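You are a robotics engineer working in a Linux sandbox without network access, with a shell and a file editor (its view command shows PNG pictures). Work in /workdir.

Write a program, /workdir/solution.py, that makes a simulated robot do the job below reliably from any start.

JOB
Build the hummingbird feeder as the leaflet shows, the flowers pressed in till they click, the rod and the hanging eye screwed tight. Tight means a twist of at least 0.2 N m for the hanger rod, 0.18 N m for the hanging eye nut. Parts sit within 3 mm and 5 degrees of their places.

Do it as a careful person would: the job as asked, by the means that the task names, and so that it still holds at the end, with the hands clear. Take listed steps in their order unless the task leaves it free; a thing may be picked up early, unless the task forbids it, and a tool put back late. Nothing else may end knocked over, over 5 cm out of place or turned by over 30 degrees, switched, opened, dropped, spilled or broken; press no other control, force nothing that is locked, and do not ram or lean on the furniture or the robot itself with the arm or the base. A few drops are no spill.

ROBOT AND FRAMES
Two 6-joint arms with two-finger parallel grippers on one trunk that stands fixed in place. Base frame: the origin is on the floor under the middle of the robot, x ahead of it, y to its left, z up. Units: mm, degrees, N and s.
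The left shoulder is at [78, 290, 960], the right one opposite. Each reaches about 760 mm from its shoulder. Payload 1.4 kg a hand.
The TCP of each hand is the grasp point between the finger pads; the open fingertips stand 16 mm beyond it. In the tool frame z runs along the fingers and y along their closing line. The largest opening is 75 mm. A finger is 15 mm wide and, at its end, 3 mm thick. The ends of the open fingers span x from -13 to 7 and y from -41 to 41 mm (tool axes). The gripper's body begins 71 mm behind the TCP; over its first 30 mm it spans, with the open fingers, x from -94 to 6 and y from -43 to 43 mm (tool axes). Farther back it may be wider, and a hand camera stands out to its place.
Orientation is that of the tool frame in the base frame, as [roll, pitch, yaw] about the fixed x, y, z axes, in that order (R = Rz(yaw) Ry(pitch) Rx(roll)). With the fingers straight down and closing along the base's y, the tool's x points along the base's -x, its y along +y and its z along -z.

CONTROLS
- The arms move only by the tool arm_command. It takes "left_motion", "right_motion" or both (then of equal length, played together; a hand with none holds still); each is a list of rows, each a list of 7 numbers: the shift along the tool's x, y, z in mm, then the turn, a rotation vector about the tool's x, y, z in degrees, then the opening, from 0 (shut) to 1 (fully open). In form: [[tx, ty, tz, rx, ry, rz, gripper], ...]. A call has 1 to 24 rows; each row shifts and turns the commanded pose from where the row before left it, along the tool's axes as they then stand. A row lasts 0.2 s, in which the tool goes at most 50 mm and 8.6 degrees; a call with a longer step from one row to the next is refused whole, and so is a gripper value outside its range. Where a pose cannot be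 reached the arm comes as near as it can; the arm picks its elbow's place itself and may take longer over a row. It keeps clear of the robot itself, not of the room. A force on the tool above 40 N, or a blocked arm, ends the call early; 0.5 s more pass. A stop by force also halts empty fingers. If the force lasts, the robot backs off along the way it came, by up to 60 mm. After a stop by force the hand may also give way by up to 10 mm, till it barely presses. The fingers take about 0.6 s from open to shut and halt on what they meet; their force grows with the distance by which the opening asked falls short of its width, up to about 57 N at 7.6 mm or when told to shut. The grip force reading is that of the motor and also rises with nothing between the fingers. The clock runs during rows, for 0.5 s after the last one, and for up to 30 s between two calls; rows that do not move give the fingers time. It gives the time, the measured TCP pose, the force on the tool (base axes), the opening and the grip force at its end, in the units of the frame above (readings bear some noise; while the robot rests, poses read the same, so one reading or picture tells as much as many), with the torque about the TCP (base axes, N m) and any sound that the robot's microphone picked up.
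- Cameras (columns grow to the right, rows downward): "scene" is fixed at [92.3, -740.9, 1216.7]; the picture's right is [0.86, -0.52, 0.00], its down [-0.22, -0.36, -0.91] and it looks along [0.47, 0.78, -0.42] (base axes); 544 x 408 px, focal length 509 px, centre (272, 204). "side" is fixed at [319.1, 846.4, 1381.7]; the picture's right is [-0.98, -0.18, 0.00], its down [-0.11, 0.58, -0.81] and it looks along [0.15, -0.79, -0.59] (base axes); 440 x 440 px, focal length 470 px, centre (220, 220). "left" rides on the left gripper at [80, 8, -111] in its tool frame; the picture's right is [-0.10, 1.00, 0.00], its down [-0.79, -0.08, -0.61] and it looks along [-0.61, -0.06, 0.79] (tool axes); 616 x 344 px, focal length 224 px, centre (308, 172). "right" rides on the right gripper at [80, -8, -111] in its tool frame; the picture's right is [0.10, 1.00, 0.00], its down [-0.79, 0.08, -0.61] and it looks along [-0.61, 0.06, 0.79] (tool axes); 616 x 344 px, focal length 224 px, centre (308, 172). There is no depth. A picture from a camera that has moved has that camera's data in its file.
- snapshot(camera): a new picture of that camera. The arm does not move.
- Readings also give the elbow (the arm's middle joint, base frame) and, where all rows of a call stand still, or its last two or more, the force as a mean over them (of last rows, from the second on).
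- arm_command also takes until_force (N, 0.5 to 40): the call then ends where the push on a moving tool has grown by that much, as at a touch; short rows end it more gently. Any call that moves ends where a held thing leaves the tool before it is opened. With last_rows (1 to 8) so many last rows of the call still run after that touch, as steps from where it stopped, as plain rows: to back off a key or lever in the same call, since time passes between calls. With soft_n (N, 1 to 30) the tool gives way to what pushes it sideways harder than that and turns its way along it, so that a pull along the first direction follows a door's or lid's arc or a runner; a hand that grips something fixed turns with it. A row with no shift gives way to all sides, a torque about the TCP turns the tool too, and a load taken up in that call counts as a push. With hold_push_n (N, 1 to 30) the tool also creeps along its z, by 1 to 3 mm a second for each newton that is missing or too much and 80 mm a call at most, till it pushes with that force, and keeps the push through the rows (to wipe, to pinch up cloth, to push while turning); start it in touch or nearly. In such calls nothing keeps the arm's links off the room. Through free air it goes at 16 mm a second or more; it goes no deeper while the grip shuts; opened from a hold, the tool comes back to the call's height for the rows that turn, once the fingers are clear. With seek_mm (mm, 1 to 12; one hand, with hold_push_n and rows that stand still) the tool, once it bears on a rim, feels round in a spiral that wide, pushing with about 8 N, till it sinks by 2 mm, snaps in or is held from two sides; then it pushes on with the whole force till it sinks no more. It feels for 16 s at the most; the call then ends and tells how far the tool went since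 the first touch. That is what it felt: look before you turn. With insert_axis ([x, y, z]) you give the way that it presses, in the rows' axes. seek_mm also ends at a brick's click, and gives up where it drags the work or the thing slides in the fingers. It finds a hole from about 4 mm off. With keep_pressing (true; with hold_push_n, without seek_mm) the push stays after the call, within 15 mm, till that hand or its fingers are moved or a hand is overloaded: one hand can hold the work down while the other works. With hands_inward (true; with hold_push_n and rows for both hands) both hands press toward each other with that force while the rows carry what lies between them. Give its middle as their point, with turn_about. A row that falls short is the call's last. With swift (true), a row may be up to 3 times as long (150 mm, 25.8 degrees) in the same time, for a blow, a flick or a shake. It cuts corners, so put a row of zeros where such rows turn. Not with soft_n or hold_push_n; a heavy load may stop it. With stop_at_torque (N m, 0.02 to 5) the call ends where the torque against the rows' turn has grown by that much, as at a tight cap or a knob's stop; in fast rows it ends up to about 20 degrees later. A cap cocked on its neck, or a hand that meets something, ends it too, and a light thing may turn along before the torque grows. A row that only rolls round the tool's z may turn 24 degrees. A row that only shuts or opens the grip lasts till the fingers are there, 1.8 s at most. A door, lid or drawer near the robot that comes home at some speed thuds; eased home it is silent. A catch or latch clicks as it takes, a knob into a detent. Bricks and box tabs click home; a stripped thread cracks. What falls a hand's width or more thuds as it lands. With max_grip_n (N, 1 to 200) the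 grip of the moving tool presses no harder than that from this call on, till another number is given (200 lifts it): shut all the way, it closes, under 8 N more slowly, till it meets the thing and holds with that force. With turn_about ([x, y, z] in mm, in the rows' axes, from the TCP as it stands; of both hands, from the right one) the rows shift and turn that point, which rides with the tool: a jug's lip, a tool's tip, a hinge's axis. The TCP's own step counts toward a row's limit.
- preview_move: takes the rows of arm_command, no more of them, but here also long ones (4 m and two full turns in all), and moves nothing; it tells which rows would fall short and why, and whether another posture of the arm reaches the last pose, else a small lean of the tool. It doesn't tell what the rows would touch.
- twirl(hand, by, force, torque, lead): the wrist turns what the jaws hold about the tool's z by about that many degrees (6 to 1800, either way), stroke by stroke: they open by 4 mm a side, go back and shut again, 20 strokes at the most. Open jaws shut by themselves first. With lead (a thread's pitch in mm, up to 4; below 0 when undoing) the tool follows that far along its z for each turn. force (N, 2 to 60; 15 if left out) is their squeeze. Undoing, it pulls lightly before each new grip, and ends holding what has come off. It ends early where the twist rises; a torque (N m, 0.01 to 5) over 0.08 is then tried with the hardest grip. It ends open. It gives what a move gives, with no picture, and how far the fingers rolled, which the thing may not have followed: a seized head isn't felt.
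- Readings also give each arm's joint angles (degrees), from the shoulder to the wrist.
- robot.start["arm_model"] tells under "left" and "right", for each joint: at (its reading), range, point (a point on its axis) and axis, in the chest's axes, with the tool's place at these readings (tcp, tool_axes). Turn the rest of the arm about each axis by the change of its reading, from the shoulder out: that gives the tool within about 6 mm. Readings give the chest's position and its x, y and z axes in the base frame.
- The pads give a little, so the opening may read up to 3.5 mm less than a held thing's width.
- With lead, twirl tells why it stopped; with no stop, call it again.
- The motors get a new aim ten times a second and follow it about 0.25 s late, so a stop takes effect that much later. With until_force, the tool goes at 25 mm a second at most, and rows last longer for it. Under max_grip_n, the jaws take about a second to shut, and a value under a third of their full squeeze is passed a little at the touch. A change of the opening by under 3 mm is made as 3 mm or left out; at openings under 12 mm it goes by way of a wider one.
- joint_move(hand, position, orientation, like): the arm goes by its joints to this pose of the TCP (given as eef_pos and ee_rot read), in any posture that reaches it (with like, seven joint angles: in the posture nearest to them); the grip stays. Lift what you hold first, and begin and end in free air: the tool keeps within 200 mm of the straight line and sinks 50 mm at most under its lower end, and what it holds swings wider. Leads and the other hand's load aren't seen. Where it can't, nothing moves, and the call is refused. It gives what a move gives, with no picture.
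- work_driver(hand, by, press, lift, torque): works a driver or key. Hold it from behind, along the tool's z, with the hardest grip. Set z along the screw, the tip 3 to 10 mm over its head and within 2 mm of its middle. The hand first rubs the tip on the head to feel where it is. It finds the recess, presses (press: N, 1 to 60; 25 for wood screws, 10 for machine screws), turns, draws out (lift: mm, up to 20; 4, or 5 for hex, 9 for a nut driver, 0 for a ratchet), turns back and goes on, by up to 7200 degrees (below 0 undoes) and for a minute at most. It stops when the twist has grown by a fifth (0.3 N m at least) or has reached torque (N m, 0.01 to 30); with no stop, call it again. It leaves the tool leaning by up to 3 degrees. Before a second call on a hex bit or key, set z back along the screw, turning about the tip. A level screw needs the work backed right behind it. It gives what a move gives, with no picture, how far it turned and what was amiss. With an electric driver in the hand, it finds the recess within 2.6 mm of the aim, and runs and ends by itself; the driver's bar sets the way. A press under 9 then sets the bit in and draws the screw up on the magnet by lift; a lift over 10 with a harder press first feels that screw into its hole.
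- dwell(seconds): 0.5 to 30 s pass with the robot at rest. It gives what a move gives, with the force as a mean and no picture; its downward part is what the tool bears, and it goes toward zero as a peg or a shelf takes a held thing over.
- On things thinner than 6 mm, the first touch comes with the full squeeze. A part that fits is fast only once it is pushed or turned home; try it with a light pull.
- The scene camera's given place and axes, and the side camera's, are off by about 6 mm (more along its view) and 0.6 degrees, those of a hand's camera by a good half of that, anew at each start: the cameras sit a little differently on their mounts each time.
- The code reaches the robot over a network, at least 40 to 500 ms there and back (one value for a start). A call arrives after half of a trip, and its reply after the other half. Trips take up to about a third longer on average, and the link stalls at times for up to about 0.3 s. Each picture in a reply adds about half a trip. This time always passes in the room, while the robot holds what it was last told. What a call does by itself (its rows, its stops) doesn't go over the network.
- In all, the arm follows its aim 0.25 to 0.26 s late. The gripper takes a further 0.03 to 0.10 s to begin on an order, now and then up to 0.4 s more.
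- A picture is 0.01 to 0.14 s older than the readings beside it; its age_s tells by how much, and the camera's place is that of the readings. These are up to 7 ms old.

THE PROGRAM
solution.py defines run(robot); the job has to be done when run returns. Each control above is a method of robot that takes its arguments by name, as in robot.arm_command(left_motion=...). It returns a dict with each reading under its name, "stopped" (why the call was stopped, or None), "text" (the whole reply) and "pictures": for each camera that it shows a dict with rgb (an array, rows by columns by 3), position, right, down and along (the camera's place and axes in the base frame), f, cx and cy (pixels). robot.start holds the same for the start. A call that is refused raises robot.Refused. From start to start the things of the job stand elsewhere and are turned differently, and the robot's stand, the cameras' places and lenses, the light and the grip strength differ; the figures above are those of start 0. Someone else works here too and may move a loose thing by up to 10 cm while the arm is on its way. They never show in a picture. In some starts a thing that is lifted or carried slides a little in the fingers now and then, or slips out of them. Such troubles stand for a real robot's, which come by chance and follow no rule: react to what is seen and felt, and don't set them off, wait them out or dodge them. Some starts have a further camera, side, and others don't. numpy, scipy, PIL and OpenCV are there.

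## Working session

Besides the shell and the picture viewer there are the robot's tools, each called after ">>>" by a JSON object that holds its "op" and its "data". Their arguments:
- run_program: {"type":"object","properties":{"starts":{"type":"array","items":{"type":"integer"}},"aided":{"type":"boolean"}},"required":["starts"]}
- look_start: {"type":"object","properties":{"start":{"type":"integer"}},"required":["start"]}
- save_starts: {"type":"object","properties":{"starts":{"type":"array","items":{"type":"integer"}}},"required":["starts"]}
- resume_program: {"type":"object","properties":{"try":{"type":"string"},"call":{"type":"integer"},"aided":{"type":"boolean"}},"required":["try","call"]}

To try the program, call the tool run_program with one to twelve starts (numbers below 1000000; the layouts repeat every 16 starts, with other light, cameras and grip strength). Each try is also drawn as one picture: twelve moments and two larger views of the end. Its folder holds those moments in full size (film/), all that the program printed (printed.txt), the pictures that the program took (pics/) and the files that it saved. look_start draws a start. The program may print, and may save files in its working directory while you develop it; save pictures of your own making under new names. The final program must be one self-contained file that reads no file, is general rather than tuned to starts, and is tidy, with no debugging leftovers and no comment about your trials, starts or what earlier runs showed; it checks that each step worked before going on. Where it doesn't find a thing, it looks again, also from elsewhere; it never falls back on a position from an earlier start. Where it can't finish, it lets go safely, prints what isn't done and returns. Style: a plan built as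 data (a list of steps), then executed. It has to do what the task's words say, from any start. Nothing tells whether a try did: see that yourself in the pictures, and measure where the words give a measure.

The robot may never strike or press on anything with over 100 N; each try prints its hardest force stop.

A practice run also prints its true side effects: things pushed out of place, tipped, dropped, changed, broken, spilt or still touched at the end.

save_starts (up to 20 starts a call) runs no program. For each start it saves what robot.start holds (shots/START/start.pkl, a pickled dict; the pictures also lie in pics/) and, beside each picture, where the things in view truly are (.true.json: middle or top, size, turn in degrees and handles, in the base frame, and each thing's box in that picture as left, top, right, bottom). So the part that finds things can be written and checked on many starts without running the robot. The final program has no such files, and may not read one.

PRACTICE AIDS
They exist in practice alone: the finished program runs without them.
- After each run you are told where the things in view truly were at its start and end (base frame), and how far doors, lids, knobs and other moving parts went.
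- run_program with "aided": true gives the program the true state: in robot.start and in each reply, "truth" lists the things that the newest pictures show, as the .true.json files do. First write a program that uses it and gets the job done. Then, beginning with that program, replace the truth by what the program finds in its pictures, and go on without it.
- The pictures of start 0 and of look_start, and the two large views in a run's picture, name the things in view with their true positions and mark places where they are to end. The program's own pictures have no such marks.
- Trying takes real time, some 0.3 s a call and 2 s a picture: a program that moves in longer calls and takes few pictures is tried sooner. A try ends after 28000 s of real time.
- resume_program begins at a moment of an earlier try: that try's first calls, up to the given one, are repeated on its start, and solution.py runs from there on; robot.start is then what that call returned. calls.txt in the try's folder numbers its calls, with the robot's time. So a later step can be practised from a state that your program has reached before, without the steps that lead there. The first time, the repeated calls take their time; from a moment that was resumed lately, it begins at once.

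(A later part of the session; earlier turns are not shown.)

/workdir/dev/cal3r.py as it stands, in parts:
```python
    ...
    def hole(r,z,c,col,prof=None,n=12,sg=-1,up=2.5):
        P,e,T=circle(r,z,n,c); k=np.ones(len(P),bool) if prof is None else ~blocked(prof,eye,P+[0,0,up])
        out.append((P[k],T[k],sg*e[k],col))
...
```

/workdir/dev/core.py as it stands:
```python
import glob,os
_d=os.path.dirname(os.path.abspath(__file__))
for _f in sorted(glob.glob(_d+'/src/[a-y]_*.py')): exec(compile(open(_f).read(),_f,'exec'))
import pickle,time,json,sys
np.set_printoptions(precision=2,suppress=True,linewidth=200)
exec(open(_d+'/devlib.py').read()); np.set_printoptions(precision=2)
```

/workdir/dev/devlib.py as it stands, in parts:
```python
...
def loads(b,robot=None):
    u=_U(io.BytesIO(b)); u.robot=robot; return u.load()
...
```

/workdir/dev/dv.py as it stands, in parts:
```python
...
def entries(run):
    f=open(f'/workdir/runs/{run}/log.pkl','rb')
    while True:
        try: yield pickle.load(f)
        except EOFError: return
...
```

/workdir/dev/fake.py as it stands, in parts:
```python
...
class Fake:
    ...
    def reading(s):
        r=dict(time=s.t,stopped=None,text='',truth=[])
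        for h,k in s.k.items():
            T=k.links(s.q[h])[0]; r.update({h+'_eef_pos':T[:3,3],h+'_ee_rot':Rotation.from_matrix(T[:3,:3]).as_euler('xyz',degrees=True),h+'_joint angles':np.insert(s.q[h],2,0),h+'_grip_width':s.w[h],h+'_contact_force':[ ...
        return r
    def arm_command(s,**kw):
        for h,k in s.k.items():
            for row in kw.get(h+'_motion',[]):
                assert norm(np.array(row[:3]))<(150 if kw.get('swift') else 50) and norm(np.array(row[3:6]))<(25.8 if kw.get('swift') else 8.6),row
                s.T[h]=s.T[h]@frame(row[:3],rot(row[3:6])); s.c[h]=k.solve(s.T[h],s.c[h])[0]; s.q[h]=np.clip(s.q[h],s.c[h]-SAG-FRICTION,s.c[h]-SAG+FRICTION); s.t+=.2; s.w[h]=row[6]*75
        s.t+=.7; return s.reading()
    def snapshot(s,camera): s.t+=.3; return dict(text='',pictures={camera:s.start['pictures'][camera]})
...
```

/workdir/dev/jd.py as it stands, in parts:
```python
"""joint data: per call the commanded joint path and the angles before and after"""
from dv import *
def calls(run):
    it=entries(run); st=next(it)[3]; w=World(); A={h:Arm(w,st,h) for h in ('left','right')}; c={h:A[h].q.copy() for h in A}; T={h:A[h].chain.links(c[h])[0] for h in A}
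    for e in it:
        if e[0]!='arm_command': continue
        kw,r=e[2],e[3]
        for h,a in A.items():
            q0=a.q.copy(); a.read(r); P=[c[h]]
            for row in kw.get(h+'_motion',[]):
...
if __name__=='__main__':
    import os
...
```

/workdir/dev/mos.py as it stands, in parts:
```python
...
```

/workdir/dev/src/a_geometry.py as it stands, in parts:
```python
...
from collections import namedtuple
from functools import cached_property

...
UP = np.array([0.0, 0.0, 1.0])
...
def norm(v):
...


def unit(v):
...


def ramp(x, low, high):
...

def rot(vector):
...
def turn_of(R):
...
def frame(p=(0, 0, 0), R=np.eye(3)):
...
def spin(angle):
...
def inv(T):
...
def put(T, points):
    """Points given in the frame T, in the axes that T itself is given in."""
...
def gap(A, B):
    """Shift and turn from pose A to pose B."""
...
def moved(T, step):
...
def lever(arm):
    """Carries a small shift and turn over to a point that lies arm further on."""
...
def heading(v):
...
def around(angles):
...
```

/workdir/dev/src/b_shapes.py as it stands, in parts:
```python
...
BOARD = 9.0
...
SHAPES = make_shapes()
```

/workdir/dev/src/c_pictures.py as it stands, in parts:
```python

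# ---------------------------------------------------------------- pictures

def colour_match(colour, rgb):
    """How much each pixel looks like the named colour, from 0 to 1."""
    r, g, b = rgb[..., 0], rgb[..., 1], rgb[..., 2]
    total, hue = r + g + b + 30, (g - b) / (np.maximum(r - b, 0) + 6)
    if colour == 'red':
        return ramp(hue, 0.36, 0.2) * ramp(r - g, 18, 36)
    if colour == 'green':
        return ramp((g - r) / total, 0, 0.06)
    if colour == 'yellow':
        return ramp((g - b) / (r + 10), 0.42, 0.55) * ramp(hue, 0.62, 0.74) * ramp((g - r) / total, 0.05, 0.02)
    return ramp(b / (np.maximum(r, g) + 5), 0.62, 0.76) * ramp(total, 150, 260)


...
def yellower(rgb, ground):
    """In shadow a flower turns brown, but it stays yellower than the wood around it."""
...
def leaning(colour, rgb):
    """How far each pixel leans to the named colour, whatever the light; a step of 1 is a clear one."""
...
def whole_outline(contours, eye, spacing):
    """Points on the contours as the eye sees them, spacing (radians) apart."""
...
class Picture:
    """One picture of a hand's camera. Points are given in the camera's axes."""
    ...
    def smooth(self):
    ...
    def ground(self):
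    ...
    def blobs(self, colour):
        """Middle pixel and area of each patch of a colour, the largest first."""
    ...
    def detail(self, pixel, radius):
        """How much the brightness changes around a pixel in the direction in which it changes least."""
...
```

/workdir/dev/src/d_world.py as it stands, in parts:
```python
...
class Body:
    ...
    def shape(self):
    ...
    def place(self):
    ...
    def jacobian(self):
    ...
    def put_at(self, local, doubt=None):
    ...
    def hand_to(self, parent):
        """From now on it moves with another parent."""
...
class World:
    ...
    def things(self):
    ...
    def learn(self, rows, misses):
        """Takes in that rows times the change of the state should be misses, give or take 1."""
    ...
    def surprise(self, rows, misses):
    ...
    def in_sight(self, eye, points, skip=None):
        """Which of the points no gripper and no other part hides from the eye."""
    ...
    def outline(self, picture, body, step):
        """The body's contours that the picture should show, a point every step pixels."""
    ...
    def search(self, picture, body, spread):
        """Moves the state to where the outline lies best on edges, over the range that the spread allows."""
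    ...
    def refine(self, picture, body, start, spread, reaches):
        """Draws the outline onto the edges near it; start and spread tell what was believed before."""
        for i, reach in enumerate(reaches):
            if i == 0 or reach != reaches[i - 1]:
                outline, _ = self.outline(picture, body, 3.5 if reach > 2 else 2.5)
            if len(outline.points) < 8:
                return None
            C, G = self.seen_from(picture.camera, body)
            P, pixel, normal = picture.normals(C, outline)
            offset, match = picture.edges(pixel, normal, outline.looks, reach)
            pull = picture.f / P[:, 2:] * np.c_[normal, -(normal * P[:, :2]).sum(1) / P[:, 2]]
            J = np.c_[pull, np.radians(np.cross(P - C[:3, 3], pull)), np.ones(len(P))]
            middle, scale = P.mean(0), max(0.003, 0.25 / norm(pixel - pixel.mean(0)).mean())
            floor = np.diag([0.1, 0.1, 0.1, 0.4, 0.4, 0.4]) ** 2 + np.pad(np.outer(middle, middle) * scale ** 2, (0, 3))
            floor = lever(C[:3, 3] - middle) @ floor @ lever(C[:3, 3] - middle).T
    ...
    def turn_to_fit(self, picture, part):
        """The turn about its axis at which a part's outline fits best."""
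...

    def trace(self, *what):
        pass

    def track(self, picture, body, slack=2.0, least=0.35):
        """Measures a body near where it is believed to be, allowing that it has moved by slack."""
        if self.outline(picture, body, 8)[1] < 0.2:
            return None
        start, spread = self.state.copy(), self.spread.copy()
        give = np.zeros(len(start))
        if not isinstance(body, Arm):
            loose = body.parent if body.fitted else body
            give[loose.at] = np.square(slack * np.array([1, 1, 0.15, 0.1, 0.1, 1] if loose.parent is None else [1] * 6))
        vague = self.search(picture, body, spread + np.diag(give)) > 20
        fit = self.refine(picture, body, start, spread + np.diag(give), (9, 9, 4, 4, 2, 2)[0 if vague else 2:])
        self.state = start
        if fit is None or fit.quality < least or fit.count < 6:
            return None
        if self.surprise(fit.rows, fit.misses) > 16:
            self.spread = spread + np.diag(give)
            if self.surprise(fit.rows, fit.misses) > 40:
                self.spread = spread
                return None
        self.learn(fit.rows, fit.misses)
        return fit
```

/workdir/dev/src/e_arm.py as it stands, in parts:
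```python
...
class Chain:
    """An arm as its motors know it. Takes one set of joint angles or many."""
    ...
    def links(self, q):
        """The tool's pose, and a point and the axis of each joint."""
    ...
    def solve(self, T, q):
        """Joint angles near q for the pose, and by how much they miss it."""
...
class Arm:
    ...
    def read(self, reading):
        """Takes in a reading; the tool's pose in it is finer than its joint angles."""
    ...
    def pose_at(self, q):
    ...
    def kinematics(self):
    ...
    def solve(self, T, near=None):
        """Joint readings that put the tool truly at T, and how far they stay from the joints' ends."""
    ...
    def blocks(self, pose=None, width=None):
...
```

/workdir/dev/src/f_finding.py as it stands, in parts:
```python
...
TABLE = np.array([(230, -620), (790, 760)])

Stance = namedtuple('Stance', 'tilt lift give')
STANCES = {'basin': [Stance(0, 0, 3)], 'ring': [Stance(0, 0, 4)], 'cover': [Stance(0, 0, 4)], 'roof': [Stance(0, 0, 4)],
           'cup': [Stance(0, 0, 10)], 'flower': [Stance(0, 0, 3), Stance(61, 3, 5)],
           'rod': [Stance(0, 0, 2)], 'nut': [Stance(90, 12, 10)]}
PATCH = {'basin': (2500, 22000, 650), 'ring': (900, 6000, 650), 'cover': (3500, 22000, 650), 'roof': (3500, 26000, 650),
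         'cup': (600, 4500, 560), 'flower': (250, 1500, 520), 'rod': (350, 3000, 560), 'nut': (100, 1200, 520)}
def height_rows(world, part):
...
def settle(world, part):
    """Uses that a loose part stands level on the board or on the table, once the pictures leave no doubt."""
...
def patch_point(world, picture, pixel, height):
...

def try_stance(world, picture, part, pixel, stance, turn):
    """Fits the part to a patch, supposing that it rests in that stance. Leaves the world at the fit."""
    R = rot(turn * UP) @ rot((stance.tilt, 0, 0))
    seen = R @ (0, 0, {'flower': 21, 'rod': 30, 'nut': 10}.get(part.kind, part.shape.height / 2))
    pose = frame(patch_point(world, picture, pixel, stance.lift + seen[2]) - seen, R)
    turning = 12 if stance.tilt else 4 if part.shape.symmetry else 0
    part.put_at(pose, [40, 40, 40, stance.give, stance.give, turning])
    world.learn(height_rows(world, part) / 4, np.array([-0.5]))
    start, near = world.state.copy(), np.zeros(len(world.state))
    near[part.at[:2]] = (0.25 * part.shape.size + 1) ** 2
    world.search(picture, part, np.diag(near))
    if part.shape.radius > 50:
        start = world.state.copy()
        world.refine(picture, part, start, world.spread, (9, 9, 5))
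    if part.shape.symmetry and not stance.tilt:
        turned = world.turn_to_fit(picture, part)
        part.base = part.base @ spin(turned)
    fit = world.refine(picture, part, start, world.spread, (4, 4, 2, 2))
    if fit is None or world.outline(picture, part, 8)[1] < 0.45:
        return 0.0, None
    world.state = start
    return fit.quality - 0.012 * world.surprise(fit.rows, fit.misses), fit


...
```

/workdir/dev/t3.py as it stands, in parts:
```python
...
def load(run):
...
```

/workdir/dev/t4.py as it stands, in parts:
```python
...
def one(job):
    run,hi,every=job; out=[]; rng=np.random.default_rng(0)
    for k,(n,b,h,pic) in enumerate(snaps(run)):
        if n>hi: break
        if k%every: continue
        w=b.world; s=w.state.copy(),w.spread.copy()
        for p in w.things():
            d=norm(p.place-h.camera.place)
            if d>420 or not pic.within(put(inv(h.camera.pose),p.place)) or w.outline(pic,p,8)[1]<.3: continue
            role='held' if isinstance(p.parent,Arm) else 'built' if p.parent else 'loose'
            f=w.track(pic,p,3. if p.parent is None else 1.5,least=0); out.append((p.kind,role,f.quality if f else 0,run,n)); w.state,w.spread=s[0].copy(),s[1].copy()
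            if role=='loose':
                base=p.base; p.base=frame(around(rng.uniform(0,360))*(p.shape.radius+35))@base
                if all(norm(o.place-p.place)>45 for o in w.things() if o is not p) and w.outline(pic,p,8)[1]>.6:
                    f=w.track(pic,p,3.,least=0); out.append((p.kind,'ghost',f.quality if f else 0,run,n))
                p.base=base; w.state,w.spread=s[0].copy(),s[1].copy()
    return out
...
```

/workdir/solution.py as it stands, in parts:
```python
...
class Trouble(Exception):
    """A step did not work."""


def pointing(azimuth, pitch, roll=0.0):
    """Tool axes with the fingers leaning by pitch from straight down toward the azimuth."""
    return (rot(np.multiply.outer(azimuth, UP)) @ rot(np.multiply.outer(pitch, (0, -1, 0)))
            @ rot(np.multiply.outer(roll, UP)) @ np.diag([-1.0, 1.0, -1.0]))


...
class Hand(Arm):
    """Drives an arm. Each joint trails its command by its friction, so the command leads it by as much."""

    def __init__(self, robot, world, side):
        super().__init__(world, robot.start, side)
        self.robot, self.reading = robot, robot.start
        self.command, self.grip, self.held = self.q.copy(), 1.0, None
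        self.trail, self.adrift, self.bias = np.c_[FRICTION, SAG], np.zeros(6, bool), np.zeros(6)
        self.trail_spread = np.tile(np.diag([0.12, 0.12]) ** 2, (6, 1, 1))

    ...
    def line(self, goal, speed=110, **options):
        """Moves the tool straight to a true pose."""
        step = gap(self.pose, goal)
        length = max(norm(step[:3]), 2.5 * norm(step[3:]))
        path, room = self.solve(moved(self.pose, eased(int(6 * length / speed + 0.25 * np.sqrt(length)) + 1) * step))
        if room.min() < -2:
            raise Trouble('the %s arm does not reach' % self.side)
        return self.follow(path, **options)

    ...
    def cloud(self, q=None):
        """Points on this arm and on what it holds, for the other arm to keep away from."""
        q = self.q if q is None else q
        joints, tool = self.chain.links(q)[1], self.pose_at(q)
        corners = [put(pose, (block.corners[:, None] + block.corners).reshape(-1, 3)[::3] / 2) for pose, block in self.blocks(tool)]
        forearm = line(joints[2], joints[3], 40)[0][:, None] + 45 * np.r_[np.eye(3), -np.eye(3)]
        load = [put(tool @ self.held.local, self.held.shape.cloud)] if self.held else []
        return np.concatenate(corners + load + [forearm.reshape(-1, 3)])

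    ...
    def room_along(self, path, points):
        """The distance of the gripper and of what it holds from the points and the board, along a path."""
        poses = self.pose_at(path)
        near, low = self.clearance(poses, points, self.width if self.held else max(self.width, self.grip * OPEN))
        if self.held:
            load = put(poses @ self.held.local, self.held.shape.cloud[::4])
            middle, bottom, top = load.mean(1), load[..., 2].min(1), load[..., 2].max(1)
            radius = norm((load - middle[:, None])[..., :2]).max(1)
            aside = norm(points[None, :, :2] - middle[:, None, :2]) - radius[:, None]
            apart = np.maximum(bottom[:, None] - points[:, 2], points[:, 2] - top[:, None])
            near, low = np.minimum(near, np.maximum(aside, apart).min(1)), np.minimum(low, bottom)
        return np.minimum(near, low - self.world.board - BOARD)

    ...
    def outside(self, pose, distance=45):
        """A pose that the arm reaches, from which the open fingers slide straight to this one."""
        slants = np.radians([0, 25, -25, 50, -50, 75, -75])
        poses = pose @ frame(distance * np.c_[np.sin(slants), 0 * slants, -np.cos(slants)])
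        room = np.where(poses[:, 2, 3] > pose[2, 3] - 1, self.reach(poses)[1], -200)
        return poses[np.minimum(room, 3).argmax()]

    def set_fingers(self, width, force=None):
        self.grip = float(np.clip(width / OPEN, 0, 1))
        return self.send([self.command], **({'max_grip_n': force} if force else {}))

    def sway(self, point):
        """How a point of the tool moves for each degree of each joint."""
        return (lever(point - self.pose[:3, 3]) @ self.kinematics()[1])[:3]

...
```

```bash
cd /workdir/dev; cat > /tmp/a.py <<'E'
from dv import *
D=pickle.load(open('/tmp/jd.pkl','rb')); np.set_printoptions(precision=2,floatmode='fixed')
for d in D:
    if d['run']=='013_start3' and (213<d['n']<226) or d['run']=='013_start4' and 26<d['n']<42:
        P=d['P']; print(d['n'],len(P)-1,'lead0',(P[0]-d['q0'])[:5],'dcmd',(P[-1]-P[0])[:5],'dq',(d['q']-d['q0'])[:5])
E
python3 - < /tmp/a.py | tr -s ' '
```

```text
214 5 lead0 [ 0.29 1.83 -2.66 -0.10 0.53] dcmd [-0.41 -1.55 1.15 1.31 -2.33] dq [-0.20 -0.05 -0.01 0.14 -1.51]
215 5 lead0 [ 0.08 0.33 -1.50 1.07 -0.30] dcmd [-0.20 -0.05 -0.01 0.13 1.04] dq [-0.10 0.03 -0.01 0.05 0.10]
216 2 lead0 [-0.02 0.25 -1.50 1.15 0.64] dcmd [ 0.04 0.03 0.97 0.00 -0.57] dq [ 0.12 -0.08 0.32 -0.05 -0.09]
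217 5 lead0 [-0.10 0.35 -0.85 1.20 0.16] dcmd [-0.02 -0.08 -0.66 -0.00 0.75] dq [-0.02 0.05 -0.63 0.79 0.31]
218 5 lead0 [-0.10 0.23 -0.88 0.40 0.60] dcmd [-0.02 0.05 -0.63 -1.01 0.00] dq [-0.11 0.11 -0.97 0.72 -0.03]
221 5 lead0 [-0.01 0.17 -0.54 -1.32 0.63] dcmd [-0.11 0.11 -0.97 0.67 0.18] dq [-0.02 0.04 -1.50 0.57 0.11]
222 2 lead0 [-0.10 0.24 -0.01 -1.23 0.70] dcmd [-0.16 0.15 -2.19 -0.01 0.00] dq [-0.02 0.09 -1.50 0.03 0.23]
223 5 lead0 [-0.24 0.30 -0.70 -1.27 0.47] dcmd [ 0.12 -0.02 -0.81 3.14 -1.01] dq [-0.02 0.07 -1.22 1.88 0.05]
224 5 lead0 [-0.10 0.21 -0.28 -0.02 -0.58] dcmd [-0.02 0.07 -1.23 -0.81 -0.24] dq [ 0.03 -0.01 -0.32 0.07 -0.26]
225 5 lead0 [-0.15 0.29 -1.19 -0.90 -0.56] dcmd [ 0.03 -0.01 -0.32 0.12 0.00] dq [-0.04 -0.03 -0.56 -0.30 -0.11]
27 5 lead0 [-0.06 -0.48 -0.29 1.39 0.68] dcmd [-0.04 -0.01 0.01 -0.01 -1.28] dq [ 0.02 -0.01 -0.03 -0.00 0.10]
28 5 lead0 [-0.12 -0.48 -0.25 1.38 -0.69] dcmd [ 0.02 -0.01 -0.03 0.03 0.08] dq [ 0.02 -0.03 0.06 0.07 0.04]
29 5 lead0 [-0.12 -0.47 -0.34 1.33 -0.66] dcmd [ 0.02 -0.03 0.06 -0.06 0.04] dq [ 0.05 -0.05 0.05 0.01 0.06]
32 5 lead0 [-0.15 -0.44 -0.33 1.26 -0.68] dcmd [ 0.05 -0.05 0.05 0.11 -0.10] dq [-0.03 -0.01 -0.01 0.29 -0.32]
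33 5 lead0 [-0.07 -0.49 -0.26 1.07 -0.46] dcmd [-0.03 -0.01 -0.01 0.10 -0.18] dq [ 0.06 -0.01 -0.01 0.00 0.10]
34 5 lead0 [-0.16 -0.48 -0.27 1.16 -0.74] dcmd [ 0.06 -0.01 -0.01 0.08 0.20] dq [-0.01 -0.01 -0.01 0.00 0.10]
35 5 lead0 [-0.09 -0.48 -0.27 1.24 -0.65] dcmd [-0.01 -0.01 -0.01 0.08 -0.19] dq [-0.07 0.01 0.03 0.50 -0.41]
36 5 lead0 [-0.03 -0.50 -0.31 0.82 -0.43] dcmd [-0.07 0.01 0.03 -1.88 -0.16] dq [-0.02 -0.02 -0.02 -0.59 0.11]
39 2 lead0 [-0.08 -0.47 -0.26 -0.47 -0.70] dcmd [ 0.14 -0.00 0.47 0.69 -0.00] dq [ 0.06 0.03 0.03 0.02 -0.09]
40 2 lead0 [-0.01 -0.50 0.19 0.20 -0.61] dcmd [-0.14 0.00 0.03 0.67 0.11] dq [-0.09 -0.02 0.41 0.12 -0.01]
41 5 lead0 [-0.05 -0.48 -0.20 0.76 -0.49] dcmd [-0.05 -0.01 -0.08 -1.65 -0.25] dq [ 0.02 0.00 0.01 -0.20 -0.10]
```

```bash
cd /workdir/dev; cat > /tmp/a.py <<'E'
from dv import *
D=pickle.load(open('/tmp/jd.pkl','rb')); np.set_printoptions(precision=2,floatmode='fixed')
st=next(entries('014_start4'))[3]; K={h:Chain(st,h) for h in ('left','right')}
def rob(A,y):
    w=np.ones(len(y))
    for _ in range(8):
        x=np.linalg.solve(A.T@(w[:,None]*A)+1e-2*np.eye(A.shape[1]),A.T@(w*y)); r=y-A@x; s=1.48*np.median(np.abs(r)); w=1/(1+(r/2/s)**2)
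    return x,s,r
for j in range(6):
    X=[];G=[]
    for d in D:
        P=d['P']; dq=d['q'][j]-d['q0'][j]; v=np.diff(P[:,j]); m=np.flatnonzero(np.abs(v)>.02)
        if abs(dq)<1 or len(m)<3 or abs(d['F'][2])>5 or len(P)>24 or norm(P[-1]-P[-3])>1e-3 or norm(P[1]-P[2])<1e-3: continue
        way=np.sign(dq)
        if np.sign(P[-1,j]-P[max(0,m[-1]-3),j])!=way or way*(P[:,j]-P[-1,j]).max()>.5 or (way*(P[:,j]-P[-1,j])).max()>.3: continue
        L=K[d['h']].loads(d['q'])[j]; acc=(P[-4]-2*P[-5]+P[max(-6,-len(P))]) if len(P)>5 else 0*P[0]; last=P[-3]-P[-5]
        X.append((P[-1,j]-d['q'][j],way,L,way*abs(L),*np.clip(last[1:4],-6,6),np.clip(last[j],-6,6)*(j in(0,4,5)))); G.append(d['run'][3:]+d['h'])
    X=np.array(X); gs=sorted(set(G)); H=np.array([[g==k for k in gs] for g in G],float); y=X[:,0]; base=np.c_[H,H*X[:,1:2]]
    s0=rob(np.c_[np.ones(len(y)),X[:,1]],y); x1,s1,_=rob(base,y); x2,s2,_=rob(np.c_[base,X[:,2:4]],y); x3,s3,_=rob(np.c_[base,X[:,2:]],y); x4,s4,_=rob(np.c_[np.ones(len(y)),X[:,1:]],y)
    print(j,len(y),'pooled',s0[0],f'{s0[1]:.2f} per-arm {s1:.2f} +load {s2:.2f} +speed {s3:.2f}',x3[-6:],'| pooled all',x4,f'{s4:.2f}')
E
python3 - < /tmp/a.py
```

```text
0 375 pooled [0.04 0.25] 0.21 per-arm 0.15 +load 0.15 +speed 0.13 [ 0.00  0.00  0.04  0.03  0.02 -0.02] | pooled all [ 0.05  0.36  0.00  0.00  0.01  0.01  0.01 -0.02] 0.21
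1 409 pooled [-0.16  1.33] 0.39 per-arm 0.29 +load 0.22 +speed 0.20 [-0.11  0.52 -0.00  0.01  0.01  0.00] | pooled all [ 0.11  0.15 -0.13  0.52 -0.00  0.01  0.01  0.00] 0.27
2 414 pooled [-0.24  0.87] 0.44 per-arm 0.34 +load 0.35 +speed 0.33 [-0.16  0.30 -0.05 -0.01 -0.05  0.00] | pooled all [ 0.07  0.34 -0.19  0.29 -0.06 -0.02 -0.05  0.00] 0.42
3 399 pooled [-0.00  0.76] 0.34 per-arm 0.23 +load 0.22 +speed 0.21 [-0.18  0.12  0.03  0.02  0.07  0.00] | pooled all [ 0.02  0.65 -0.28  0.01  0.01 -0.01  0.04  0.00] 0.35
4 233 pooled [0.01 0.69] 0.19 per-arm 0.10 +load 0.11 +speed 0.08 [ 0.52 -0.53  0.06  0.04  0.03  0.15] | pooled all [-0.02  0.63  0.00 -0.79  0.03  0.01  0.02  0.11] 0.18
5 368 pooled [-0.03  0.71] 0.22 per-arm 0.16 +load 0.16 +speed 0.15 [-0.06  0.03 -0.01 -0.01 -0.01  0.01] | pooled all [-0.04  0.70  0.20  0.23 -0.02 -0.02 -0.01  0.01] 0.22
```

```bash
cd /workdir/dev
cp -r src src_v2; cat > src/g_hand.py <<'E'


# ---------------------------------------------------------------- moving

FRICTION = np.array([(0.28, 0.15, 0.34, 0.72, 0.66, 0.7), (0, 0.52, 0.29, 0.05, 0, 0)])
SAG = np.array([0.0, -0.085, -0.15, -0.25, 0.0, 0.0])
DELAY = np.array([0.0, 0.05, 0.06, 0.08, 0.1, 0.08])
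STIFFNESS = np.radians([80, 80, 80, 10, 10, 10])
LIFT = np.array([0.0, -1.0, 0.0, 1.0, 0.0, 0.0])
OPEN = 75.0


class Trouble(Exception):
    """A step did not work."""


def pointing(azimuth, pitch):
    """Tool axes with the fingers leaning by pitch from straight down toward the azimuth."""
    return rot(np.multiply.outer(azimuth, UP)) @ rot(np.multiply.outer(pitch, (0, -1, 0))) @ np.diag([-1.0, 1.0, -1.0])


def eased(count):
    return (1 - np.cos(np.pi * np.arange(1, count + 1) / count))[:, None] / 2


class Hand(Arm):
    """Drives an arm. Each joint trails its command by its friction, so the command leads it by as much."""

    def __init__(self, robot, world, side):
        super().__init__(world, robot.start, side)
        self.robot, self.reading, self.rows, self.sounds = robot, robot.start, [], ''
        self.command, self.grip, self.held, self.held_width = self.q.copy(), 1.0, None, 0.0
        self.trail, self.trail_spread = np.zeros((6, 2)), np.array([np.diag([f, 0.15]) ** 2 for f in (0.1, 0.25, 0.2, 0.2, 0.15, 0.15)])

    @property
    def friction(self):
        return self.drag(self.q)[0]

    @property
    def slack(self):
        """The command at which the joints, as they stand, push on nothing."""
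        return self.q + self.drag(self.q)[1]

    def drag(self, q):
        """By how many degrees friction and sag keep the joints from their command."""
        load = self.chain.loads(q)
        return FRICTION[0] + FRICTION[1] * np.abs(load) + self.trail[:, 0], SAG * load + self.trail[:, 1]

    def queue(self, commands):
        """Adds rows to the next call; a step too long for one row is split."""
        for command in commands:
            for count in range(1, 40):
                poses = self.chain.links(np.linspace(self.command, command, count + 1))[0]
                steps = inv(poses[:-1]) @ poses[1:]
                rows = np.c_[steps[:, :3, 3], turn_of(steps[:, :3, :3]), np.full(count, self.grip)]
                if norm(rows[:, :3]).max() < 120 and norm(rows[:, 3:6]).max() < 25:
                    break
            self.rows, self.command = self.rows + list(rows), np.array(command)

    def send(self, commands, **options):
        """Plays the rows. Returns whether they ran to their end."""
        self.queue(commands)
        rows, self.rows = np.array(self.rows), []
        if (norm(rows[:, :3]) > 49).any() or (norm(rows[:, 3:6]) > 8.5).any():
            options['swift'] = True
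        for first in range(0, len(rows), 24):
            self.reading = self.robot.arm_command(**{self.side + '_motion': rows[first:first + 24].tolist()}, **options)
            self.sounds += str(self.reading.get('heard') or '')
            for arm in self.world.arms:
                arm.read(self.reading)
            if self.reading['stopped']:
                self.command = self.q.copy()
                break
        if self.held and self.width < max(self.held_width - 6, 0.3 * self.held_width):
            part = self.lose()
            raise Trouble('the %s slipped out' % part.kind)
        return not self.reading['stopped']

    def lose(self):
        part, self.held = self.held, None
        part.hand_to(None)
        part.sure = False
        self.world.leads.append((1.0, part.kind, np.append(part.place[:2], self.world.board + 15)))
        return part

    def follow(self, path, rest=2, free=True, push=0.0):
        """Takes the joints along the path, a row for each of its points, pushing down with the tool if asked."""
        start, at, lead, way, commands = self.q, self.q, self.command - self.slack, np.zeros(6), []
        lead = np.clip(lead, -self.friction, self.friction)
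        speeds = np.gradient(np.vstack([start, path, path[-1]]), axis=0)[1:-1] / 0.2
        speeds[-1] = 0
        for q, speed, friction, sag in zip(path, speeds, *self.drag(path)):
            moves = np.abs(q - at) > 0.12
            way = np.where(moves, np.sign(q - at), way)
            lead = np.where(moves, way * friction, lead)
            at = np.where(moves | (np.sign(q - at) == way), q, at)
            commands.append(at + lead + sag + DELAY * speed + (self.lead_for(q, push) if push else 0))
        done = self.send(commands + commands[-1:] * rest)
        if done and free and len(path) > 4:
            self.learn_trail(way * (np.abs(self.q - start) > 1.5) * (way == np.sign(self.q - start)))
        return done

    def learn_trail(self, way):
        """Learns how far the joints that moved trail their command."""
        misses = np.clip(self.command - self.slack - way * self.friction, -0.6, 0.6)
        for j in np.flatnonzero(way):
            row, spread = np.array([way[j], 1.0]), self.trail_spread[j] + np.diag([0.02, 0.04]) ** 2
            gain = spread @ row / (row @ spread @ row + 0.22 ** 2)
            self.trail[j] += gain * misses[j]
            self.trail_spread[j] = spread - np.outer(gain, row @ spread)

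    def line(self, goal, speed=110, **options):
        """Moves the tool straight to a true pose."""
        step = gap(self.pose, goal)
        length = max(norm(step[:3]), 2.5 * norm(step[3:]))
        path, room = self.solve(moved(self.pose, eased(int(6 * length / speed + 0.4 * np.sqrt(length)) + 2) * step))
        if room.min() < -4 or np.abs(np.diff(np.vstack([self.q, path]), axis=0)).max() > 25:
            raise Trouble('the %s arm does not reach' % self.side)
        return self.follow(path, **options)

    def clearance(self, poses, points, width):
        """For each tool pose, the gripper's distance from the nearest of the points (80 at most), and its lowest height."""
        low = np.min([put(pose, block.corners)[..., 2].min(-1) for pose, block in self.blocks(poses, width)], 0)
        points = points[points[:, 2] > low.min() - 40]
        points = points[norm(points[:, None] - put(poses[::3], (-20, 0, -90))).min(1) < 260]
        near = np.full(len(poses), 80.0)
        for pose, block in self.blocks(poses, width) if len(points) else ():
            near = np.minimum(near, block.distance(put(inv(pose), points)).min(-1))
        return near, low

    def cloud(self, q=None):
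        """Points on this arm and on what it holds, for the other arm to keep away from."""
        q = self.q if q is None else q
        joints, tool = self.chain.links(q)[1], self.pose_at(q)
        corners = [put(pose, (block.corners[:, None] + block.corners).reshape(-1, 3)[::3] / 2) for pose, block in self.blocks(tool)]
        forearm = line(joints[2], joints[3], 40)[0][:, None] + 45 * np.r_[np.eye(3), -np.eye(3)]
        load = [put(tool @ self.held.local, self.held.shape.cloud)] if self.held else []
        return np.concatenate(corners + load + [forearm.reshape(-1, 3)])

    def obstacles(self, skip=(), arms=True):
        clouds = [put(part.pose, part.shape.cloud) for part in self.world.things()
                  if part not in skip and not isinstance(part.parent, Arm)]
        return np.concatenate(clouds + [arm.cloud() for arm in self.world.arms if arms and arm is not self] + [np.zeros((1, 3))])

    def room_along(self, path, points):
        """The distance of the gripper and of what it holds from the points and the board, along a path."""
        poses = self.pose_at(path)
        near, low = self.clearance(poses, points, self.width if self.held else max(self.width, self.grip * OPEN))
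        if self.held:
            load = put(poses @ self.held.local, self.held.shape.cloud[::4])
            middle, bottom, top = load.mean(1), load[..., 2].min(1), load[..., 2].max(1)
            radius = norm((load - middle[:, None])[..., :2]).max(1)
            aside = norm(points[None, :, :2] - middle[:, None, :2]) - radius[:, None]
            apart = np.maximum(bottom[:, None] - points[:, 2], points[:, 2] - top[:, None])
            near, low = np.minimum(near, np.maximum(aside, apart).min(1)), np.minimum(low, bottom)
        return np.minimum(near, low - self.world.board - BOARD)

    def route(self, q):
        """The way by the joints to q that rises least while it keeps clear, and how much room it has to spare."""
        points, u, best = self.obstacles(), np.linspace(0, 1, 25)[:, None], (-np.inf, None)
        ends = self.room_along(np.array([self.q, q]), points)
        for height, wait in ((0, 0), (4, 0.03), (8, 0.07), (13, 0.11), (19, 0.13), (13, 0.25), (26, 0.13), (26, 0.27)):
            across = ramp(u, wait, 1 - wait)
            hump = np.sin(np.pi / 2 * np.minimum(ramp(u, 0, 0.35), ramp(u, 1, 0.65)))
            path = self.q + (q - self.q) * (3 * across ** 2 - 2 * across ** 3 if height else u) + height * hump * LIFT
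            path = np.clip(path, np.minimum(self.chain.limits[0] + 3, np.minimum(self.q, q)),
                           np.maximum(self.chain.limits[1] - 3, np.maximum(self.q, q)))
            tool = self.pose_at(path)[:, :3, 3]
            wanted = np.minimum(25, np.minimum(ends[0] - 2 + 0.25 * norm(tool - tool[0]), ends[1] - 2 + 0.25 * norm(tool - tool[-1])))
            best = max(best, ((self.room_along(path, points) - wanted).min(), path), key=lambda way: way[0])
            if best[0] > 0:
                break
        return best

    def travel(self, path, speed):
        length = np.r_[0, np.cumsum(np.abs(np.diff(path, axis=0) * (1.2, 1.2, 1, 0.8, 0.7, 0.55)).max(1) + 1e-9)]
        stations = eased(int(6 * length[-1] / speed + 0.5 * np.sqrt(length[-1])) + 2)[:, 0] * length[-1]
        if not self.follow(np.array([np.interp(stations, length, joint) for joint in path.T]).T):
            raise Trouble('the %s arm was stopped on its way' % self.side)

    def reach(self, poses):
        """Joint angles for tool poses, wherever the arm now stands, and their room."""
        wrist = put(poses, (-44, 0, -166)) - self.chain.points[0]
        q = np.zeros(poses.shape[:-2] + (6,)) + (0, 35, 90, 35, 90, 0)
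        q[..., 0] = -heading(wrist)
        q[..., 5] = np.clip((heading(poses[..., :3, 1]) - heading(wrist) + 90) % 360 - 180, -125, 125)
        return self.solve(poses, q)

    def outside(self, pose, distance=45):
        """A pose that the arm reaches, from which the open fingers slide straight to this one."""
        slants = np.radians([0, 25, -25, 50, -50, 75, -75])
        poses = pose @ frame(distance * np.c_[np.sin(slants), 0 * slants, -np.cos(slants)])
        room = np.where(poses[:, 2, 3] > pose[2, 3] - 1, self.reach(poses)[1], -200)
        return poses[np.minimum(room, 3).argmax()]

    def set_fingers(self, width, force=None):
        self.grip = float(np.clip(width / OPEN, 0, 1))
        return self.send([self.command], **({'max_grip_n': force} if force else {}))

    def sway(self, point):
        """How a point of the tool moves for each degree of each joint."""
        return (lever(point - self.pose[:3, 3]) @ self.kinematics()[1])[:3]

    def miss(self, point, target):
        """How far the target lies beside the arc on which the shoulder alone moves a point of the tool."""
        along = unit(self.sway(point)[:, 1])
        return target - point - along * (along @ (target - point))

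    def trim(self, point, target):
        """Brings the point onto that arc with the wrist. Its roll makes the finest steps, so it goes first."""
        sway, step = np.array([self.miss(point, point + column) for column in self.sway(point).T]).T, np.zeros(6)
        for joints in ([3, 5], [3, 4]):
            step[:] = 0
            step[joints] = np.linalg.lstsq(sway[:, joints], self.miss(point, target), rcond=None)[0]
            if abs(step[5]) < 2.2:
                break
        way = np.sign(step) * (np.abs(step) * norm(sway.T) > (0, 0, 0, 0.35, 0.35, 0.15))
        ready = np.where(way != 0, self.slack + way * np.maximum(self.friction, way * (self.command - self.slack)), self.command)
        self.send([ready + share * np.abs(way) * np.clip(step, -3, 3) for share in (0, 0.6, 1, 1, 1)])

    def dip(self, point, depth):
        """Lowers a point of the tool by the shoulder alone."""
        step = np.eye(6)[1] * -depth / self.sway(point)[2, 1]
        return self.follow(self.q + np.outer((0.13 / abs(step[1]), 0.45, 0.85, 1), step), free=False)

    def rub(self, point):
        """Rubs a point that bears lightly on something to and fro, in lanes side by side, so that it drops into a hole."""
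        sway = self.sway(point)
        reach = self.friction[3] + norm(sway[:, 3]) * 0.06 / STIFFNESS[3] / 1.2 + 2.0 / norm(sway[:2, 3])
        lanes = np.repeat([0, 0.7, -0.7, 1.4, -1.4], 4) / norm(sway[:2, 5])
        commands = np.tile(self.command, (22, 1))
        commands[:, 1] -= np.linspace(0, 3, 22) / sway[2, 1]
        commands[:, 3] = self.slack[3] + np.r_[-0.5, -1, -np.cos(np.arange(1, 19) * np.pi / 4), 0, 0] * reach * np.sign(sway[2, 3])
        commands[2:, 5] = self.slack[5] + lanes + np.sign(lanes) * self.friction[5]
        commands[-2:, 5] = self.slack[5]
        self.send(commands)

    def lead_for(self, q, force, point=None):
        """How far the command has to lead the joints to push straight down (N) at a point, by default the TCP."""
        J = self.chain.jacobian(q)[1]
        return -force * (J if point is None else lever(point - self.pose[:3, 3]) @ J)[2] / np.radians(1000) / STIFFNESS

    def picture(self):
        return Picture(self.camera, self.robot.snapshot(camera=self.side)['pictures'][self.side])
E
python3 - <<'E'
def sub(f,a,b):
    s=open(f).read(); assert a in s,(f,a); open(f,'w').write(s.replace(a,b))
sub('src/d_world.py','''    def trace(self, *what):
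        pass

''','''    def best_of(self, body, trials, least, enough):
        """Keeps what the best of the trials makes of the body, if its quality is over least. Returns that quality, or 0."""
        best = start = least, body.base, self.state, self.spread
        for trial in trials:
            body.base, self.state, self.spread = start[1], start[2].copy(), start[3].copy()
            best = max(best, (trial(), body.base, self.state, self.spread), key=lambda outcome: outcome[0])
            if best[0] > enough:
                break
        body.base, self.state, self.spread = best[1:]
        return 0.0 if best is start else best[0]

''')
s=open('src/d_world.py').read(); i=s.index("    def track(")
t=s[i:].replace("return None","return 0.0").replace("        return fit\n","        return fit.quality\n").replace('''allowing that it has moved by slack."""''','''allowing that it has moved by slack. Returns the quality, or 0."""''')
open('src/d_world.py','w').write(s[:i]+t)
sub('t4.py',"f.quality if f else 0","f")
sub('src/c_pictures.py','''        if colour == 'yellow':
            match = np.maximum(match, yellower(self.smooth, self.ground) * (self.ground[..., 0] > 1.3 * self.ground[..., 2] + 15))
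''','''        on_wood = self.ground[..., 0] > 1.3 * self.ground[..., 2] + 15
        if colour == 'yellow':
            match = np.maximum(match, yellower(self.smooth, self.ground) * on_wood)
        if colour == 'green':
            match = np.maximum(match, ramp(leaning(colour, self.smooth), -0.3, 0.5) * ramp(self.smooth[..., 1] - self.smooth[..., 2], 1, 6) * on_wood)
''')
s=open('src/f_finding.py').read()
s=s.replace("""Stance = namedtuple('Stance', 'tilt lift give')
STANCES = {'basin': [Stance(0, 0, 3)], 'ring': [Stance(0, 0, 4)], 'cover': [Stance(0, 0, 4)], 'roof': [Stance(0, 0, 4)],
           'cup': [Stance(0, 0, 10)], 'flower': [Stance(0, 0, 3), Stance(61, 3, 5)],
           'rod': [Stance(0, 0, 2)], 'nut': [Stance(90, 12, 10)]}""","""Stance = namedtuple('Stance', 'tilt lift give seen')
STANCES = {'basin': [Stance(0, 0, 3, 34)], 'ring': [Stance(0, 0, 4, 8)], 'cover': [Stance(0, 0, 4, 14)],
           'roof': [Stance(0, 0, 4, 21)], 'cup': [Stance(0, 0, 10, 14)], 'flower': [Stance(0, 0, 3, 21), Stance(61, 3, 5, 21)],
           'rod': [Stance(0, 0, 2, 30), Stance(0, 0, 2, 8)], 'nut': [Stance(90, 12, 10, 10)]}""")
i=s.index("def try_stance(")
s=s[:i]+'''def resting_pose(world, picture, pixel, stance, turn):
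    R = rot(turn * UP) @ rot((stance.tilt, 0, 0))
    return frame(patch_point(world, picture, pixel, stance.lift + R[2, 2] * stance.seen) - R[:, 2] * stance.seen, R)


def try_stance(world, picture, part, pixel, stance, turn):
    """Fits the part to a patch, supposing that it rests in that stance. Returns how well that went."""
    turning = 12 if stance.tilt else 4 if part.shape.symmetry else 0
    part.put_at(resting_pose(world, picture, pixel, stance, turn), [40, 40, 40, stance.give, stance.give, turning])
    world.learn(height_rows(world, part) / 4, np.array([-0.5]))
    start, near = world.state.copy(), np.zeros(len(world.state))
    near[part.at[:2]] = (0.25 * part.shape.size + 1) ** 2
    world.search(picture, part, np.diag(near))
    if part.shape.radius > 50:
        start = world.state.copy()
        world.refine(picture, part, start, world.spread, (9, 9, 5))
    if part.shape.symmetry and not stance.tilt:
        part.base = part.base @ spin(world.turn_to_fit(picture, part))
    fit = world.refine(picture, part, start, world.spread, (4, 4, 2, 2))
    if fit is None or world.outline(picture, part, 8)[1] < 0.45:
        return 0.0
    world.state = start
    doubt = 0.012 * world.surprise(fit.rows, fit.misses) + 0.12 * ramp(norm(part.place - picture.camera.place), 200, 400) * (stance.tilt > 0)
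    world.learn(fit.rows, fit.misses)
    return fit.quality - doubt


def likely_turns(world, picture, part, pixel, stance):
    """The two most likely headings of a part that lies on its side."""
    turns, scores = np.arange(0, 360, 15.0), []
    shifts = np.stack(np.meshgrid(*[np.arange(-9, 9.1, 1.5)] * 2, 0), -1).reshape(-1, 3) @ picture.camera.pose[:3, :3]
    for turn in turns:
        C = inv(picture.camera.pose) @ resting_pose(world, picture, pixel, stance, turn)
        scores.append(picture.scores(C, whole_outline(part.shape.contours, inv(C)[:3, 3], 3 / picture.f), shifts, 1.3).max())
    first = np.argmax(scores)
    return turns[first], turns[np.argmax(np.where(np.abs((turns - turns[first] + 180) % 360 - 180) > 40, scores, 0))]


def stances(world, picture, part, pixel):
    """A trial for each way in which the part may rest at that pixel."""
    for stance in STANCES[part.kind]:
        for turn in likely_turns(world, picture, part, pixel, stance) if stance.tilt else (0,):
            yield partial(try_stance, world, picture, part, pixel, stance, turn)


def explained(world, picture, pixel, colour):
    """Whether a patch belongs to a part that is already accounted for."""
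    eye = picture.camera.pose
    ray = eye[:3, :3] @ picture.ray(pixel)
    for part in world.things():
        alike = colour in (part.shape.colour, 'brass') and (part.kind, colour) != ('ring', 'brass')
        if part.sure and alike or (part.kind, colour) == ('rod', 'yellow'):
            if norm(np.cross(put(part.pose, part.shape.cloud) - eye[:3, 3], ray)).min() < 7 or (
                    part.kind == 'ring' and norm(np.cross(part.place - eye[:3, 3], ray)) < 30):
                return True
    return False


def patches(world, picture, part):
    """The patches in the picture whose colour, size and place suit the part."""
    low, high, farthest = PATCH[part.kind]
    for pixel, area in picture.blobs(part.shape.colour):
        point = patch_point(world, picture, pixel, 15)
        distance = norm(point - picture.camera.place)
        area = area * (distance / picture.f) ** 2 * picture.ray(pixel)[2] ** 3
        if (not low < area < high or distance > farthest or (point[:2] < TABLE[0]).any() or (point[:2] > TABLE[1]).any()
                or explained(world, picture, pixel, part.shape.colour)):
            continue
        if part.kind != 'nut' or (picture.detail(pixel, 14 * picture.f / distance) > 0.05
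                                  and world.in_sight(picture.camera.place, point + 12 * around([0, 120, 240]), part).all()):
            yield pixel, point


def find(world, picture):
    """Looks all over the picture for the loose parts whose place is not sure. Poor fits are kept as leads."""
    def missing(kind):
        return [part for part in world.parts.values() if part.kind == kind and not part.sure and part.parent is None]

    for kinds in (['basin'], ['ring'], ['cover', 'roof'], ['cup'], ['rod'], ['flower'], ['nut']):
        options = []
        for part in [part for kind in kinds for part in missing(kind)[:1]]:
            before = part.base, world.state, world.spread
            for pixel, point in patches(world, picture, part):
                score = world.best_of(part, stances(world, picture, part, pixel), 0, 0.78)
                part.base, world.state, world.spread = before
                options.append((score - (0.001 * norm((point - part.place)[:2]) if part.known else 0), part.kind, pixel, point))
        for score, kind, pixel, point in sorted(options, key=lambda option: -option[0]):
            if missing(kind) and not explained(world, picture, pixel, SHAPES[kind].colour):
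                part = min(missing(kind), key=lambda part: norm(part.place - point) if part.known else 60)
                if score > 0.6 and world.best_of(part, stances(world, picture, part, pixel), 0.5, 0.78):
                    part.known, part.sure, part.level = True, True, False
                    settle(world, part)
                else:
                    world.leads.append((score, kind, point))
'''
open('src/f_finding.py','w').write(s)
sub('src/a_geometry.py',"from functools import cached_property","from functools import cached_property, partial")
E
cat t3.py
```

```text
from dv import *
from multiprocessing import Pool
ORDER='R0 L0 L2 L3 L1 L4 L0b R2 R3 R1 R4'.split()
def load(run):
    es=list(entries(run)); st=es[0][3]; out={}; last=None; i=0
    for e in es[1:]:
        if e[0]=='arm_command': last=e[3]
        else: out[ORDER[i]]=(last,e[3]['pictures']); i+=1
    return st,out
class Nul(Rec):
    def __init__(s,st): s.start=st
def one(a,verb=False):
    run,seq=a; st,D=load(run); b=Builder(Nul(st)); w=b.world; s=int(run.split('start')[1]); t0=time.process_time(); ims=[]
    if verb: w.trace=lambda part,area,stance,turn,score,fit: print('   try',part.kind,int(area),stance.tilt,turn,round(score,2),int(fit),part.place.round())
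    for k in seq:
        r,p=D[k]; h=b.left if k[0]=='L' else b.right; h.note(r); pic=Picture(h.camera,p[h.side]); b.overview(h,pic)
        if verb: ims.append(draw(w,pic,k=1,box=(0,0,616,250))); print(k,[n for n,x in b.parts.items() if not x.sure])
    t=time.process_time()-t0; e=errors(w,truth(s)); v=np.array([x for x in e.values() if x is not None])
    for k,x in e.items():
        if x is None:
            kind=k.split()[0]; ls=sorted([l for l in w.leads if l[1]==kind],key=lambda l:-l[0]); ts=[t for t in truth(s) if t['name']==NAME[kind] and (kind!='flower' or t['tilt']>30)]
            if ts: print(s,kind,'leads',[(round(float(l[0]),2),int(norm((put(w.G,l[2])-ts[0]['centre'])[:2]))) for l in ls[:5]])
    if verb: mosaic(ims[:6],2,'/tmp/c.png')
    return f"{s} {t:.1f}s miss {[k for k,x in e.items() if x is None]} rms {np.sqrt(np.median(v**2,0)).round(1)} bad { {k:x.round().astype(int).tolist() for k,x in e.items() if x is not None and (np.abs(x)>[6,6,6,12]).any()} }"
if __name__=='__main__':
    seq=sys.argv[1].split(','); runs=sorted(os.path.basename(p) for p in glob.glob('/workdir/runs/01[01]_*'))
    if len(sys.argv)>2: print(one(([r for r in runs if r.endswith('start'+sys.argv[2])][0],seq),True))
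    else:
        for o in Pool(2).imap(one,[(r,seq) for r in runs]): print(o)
```

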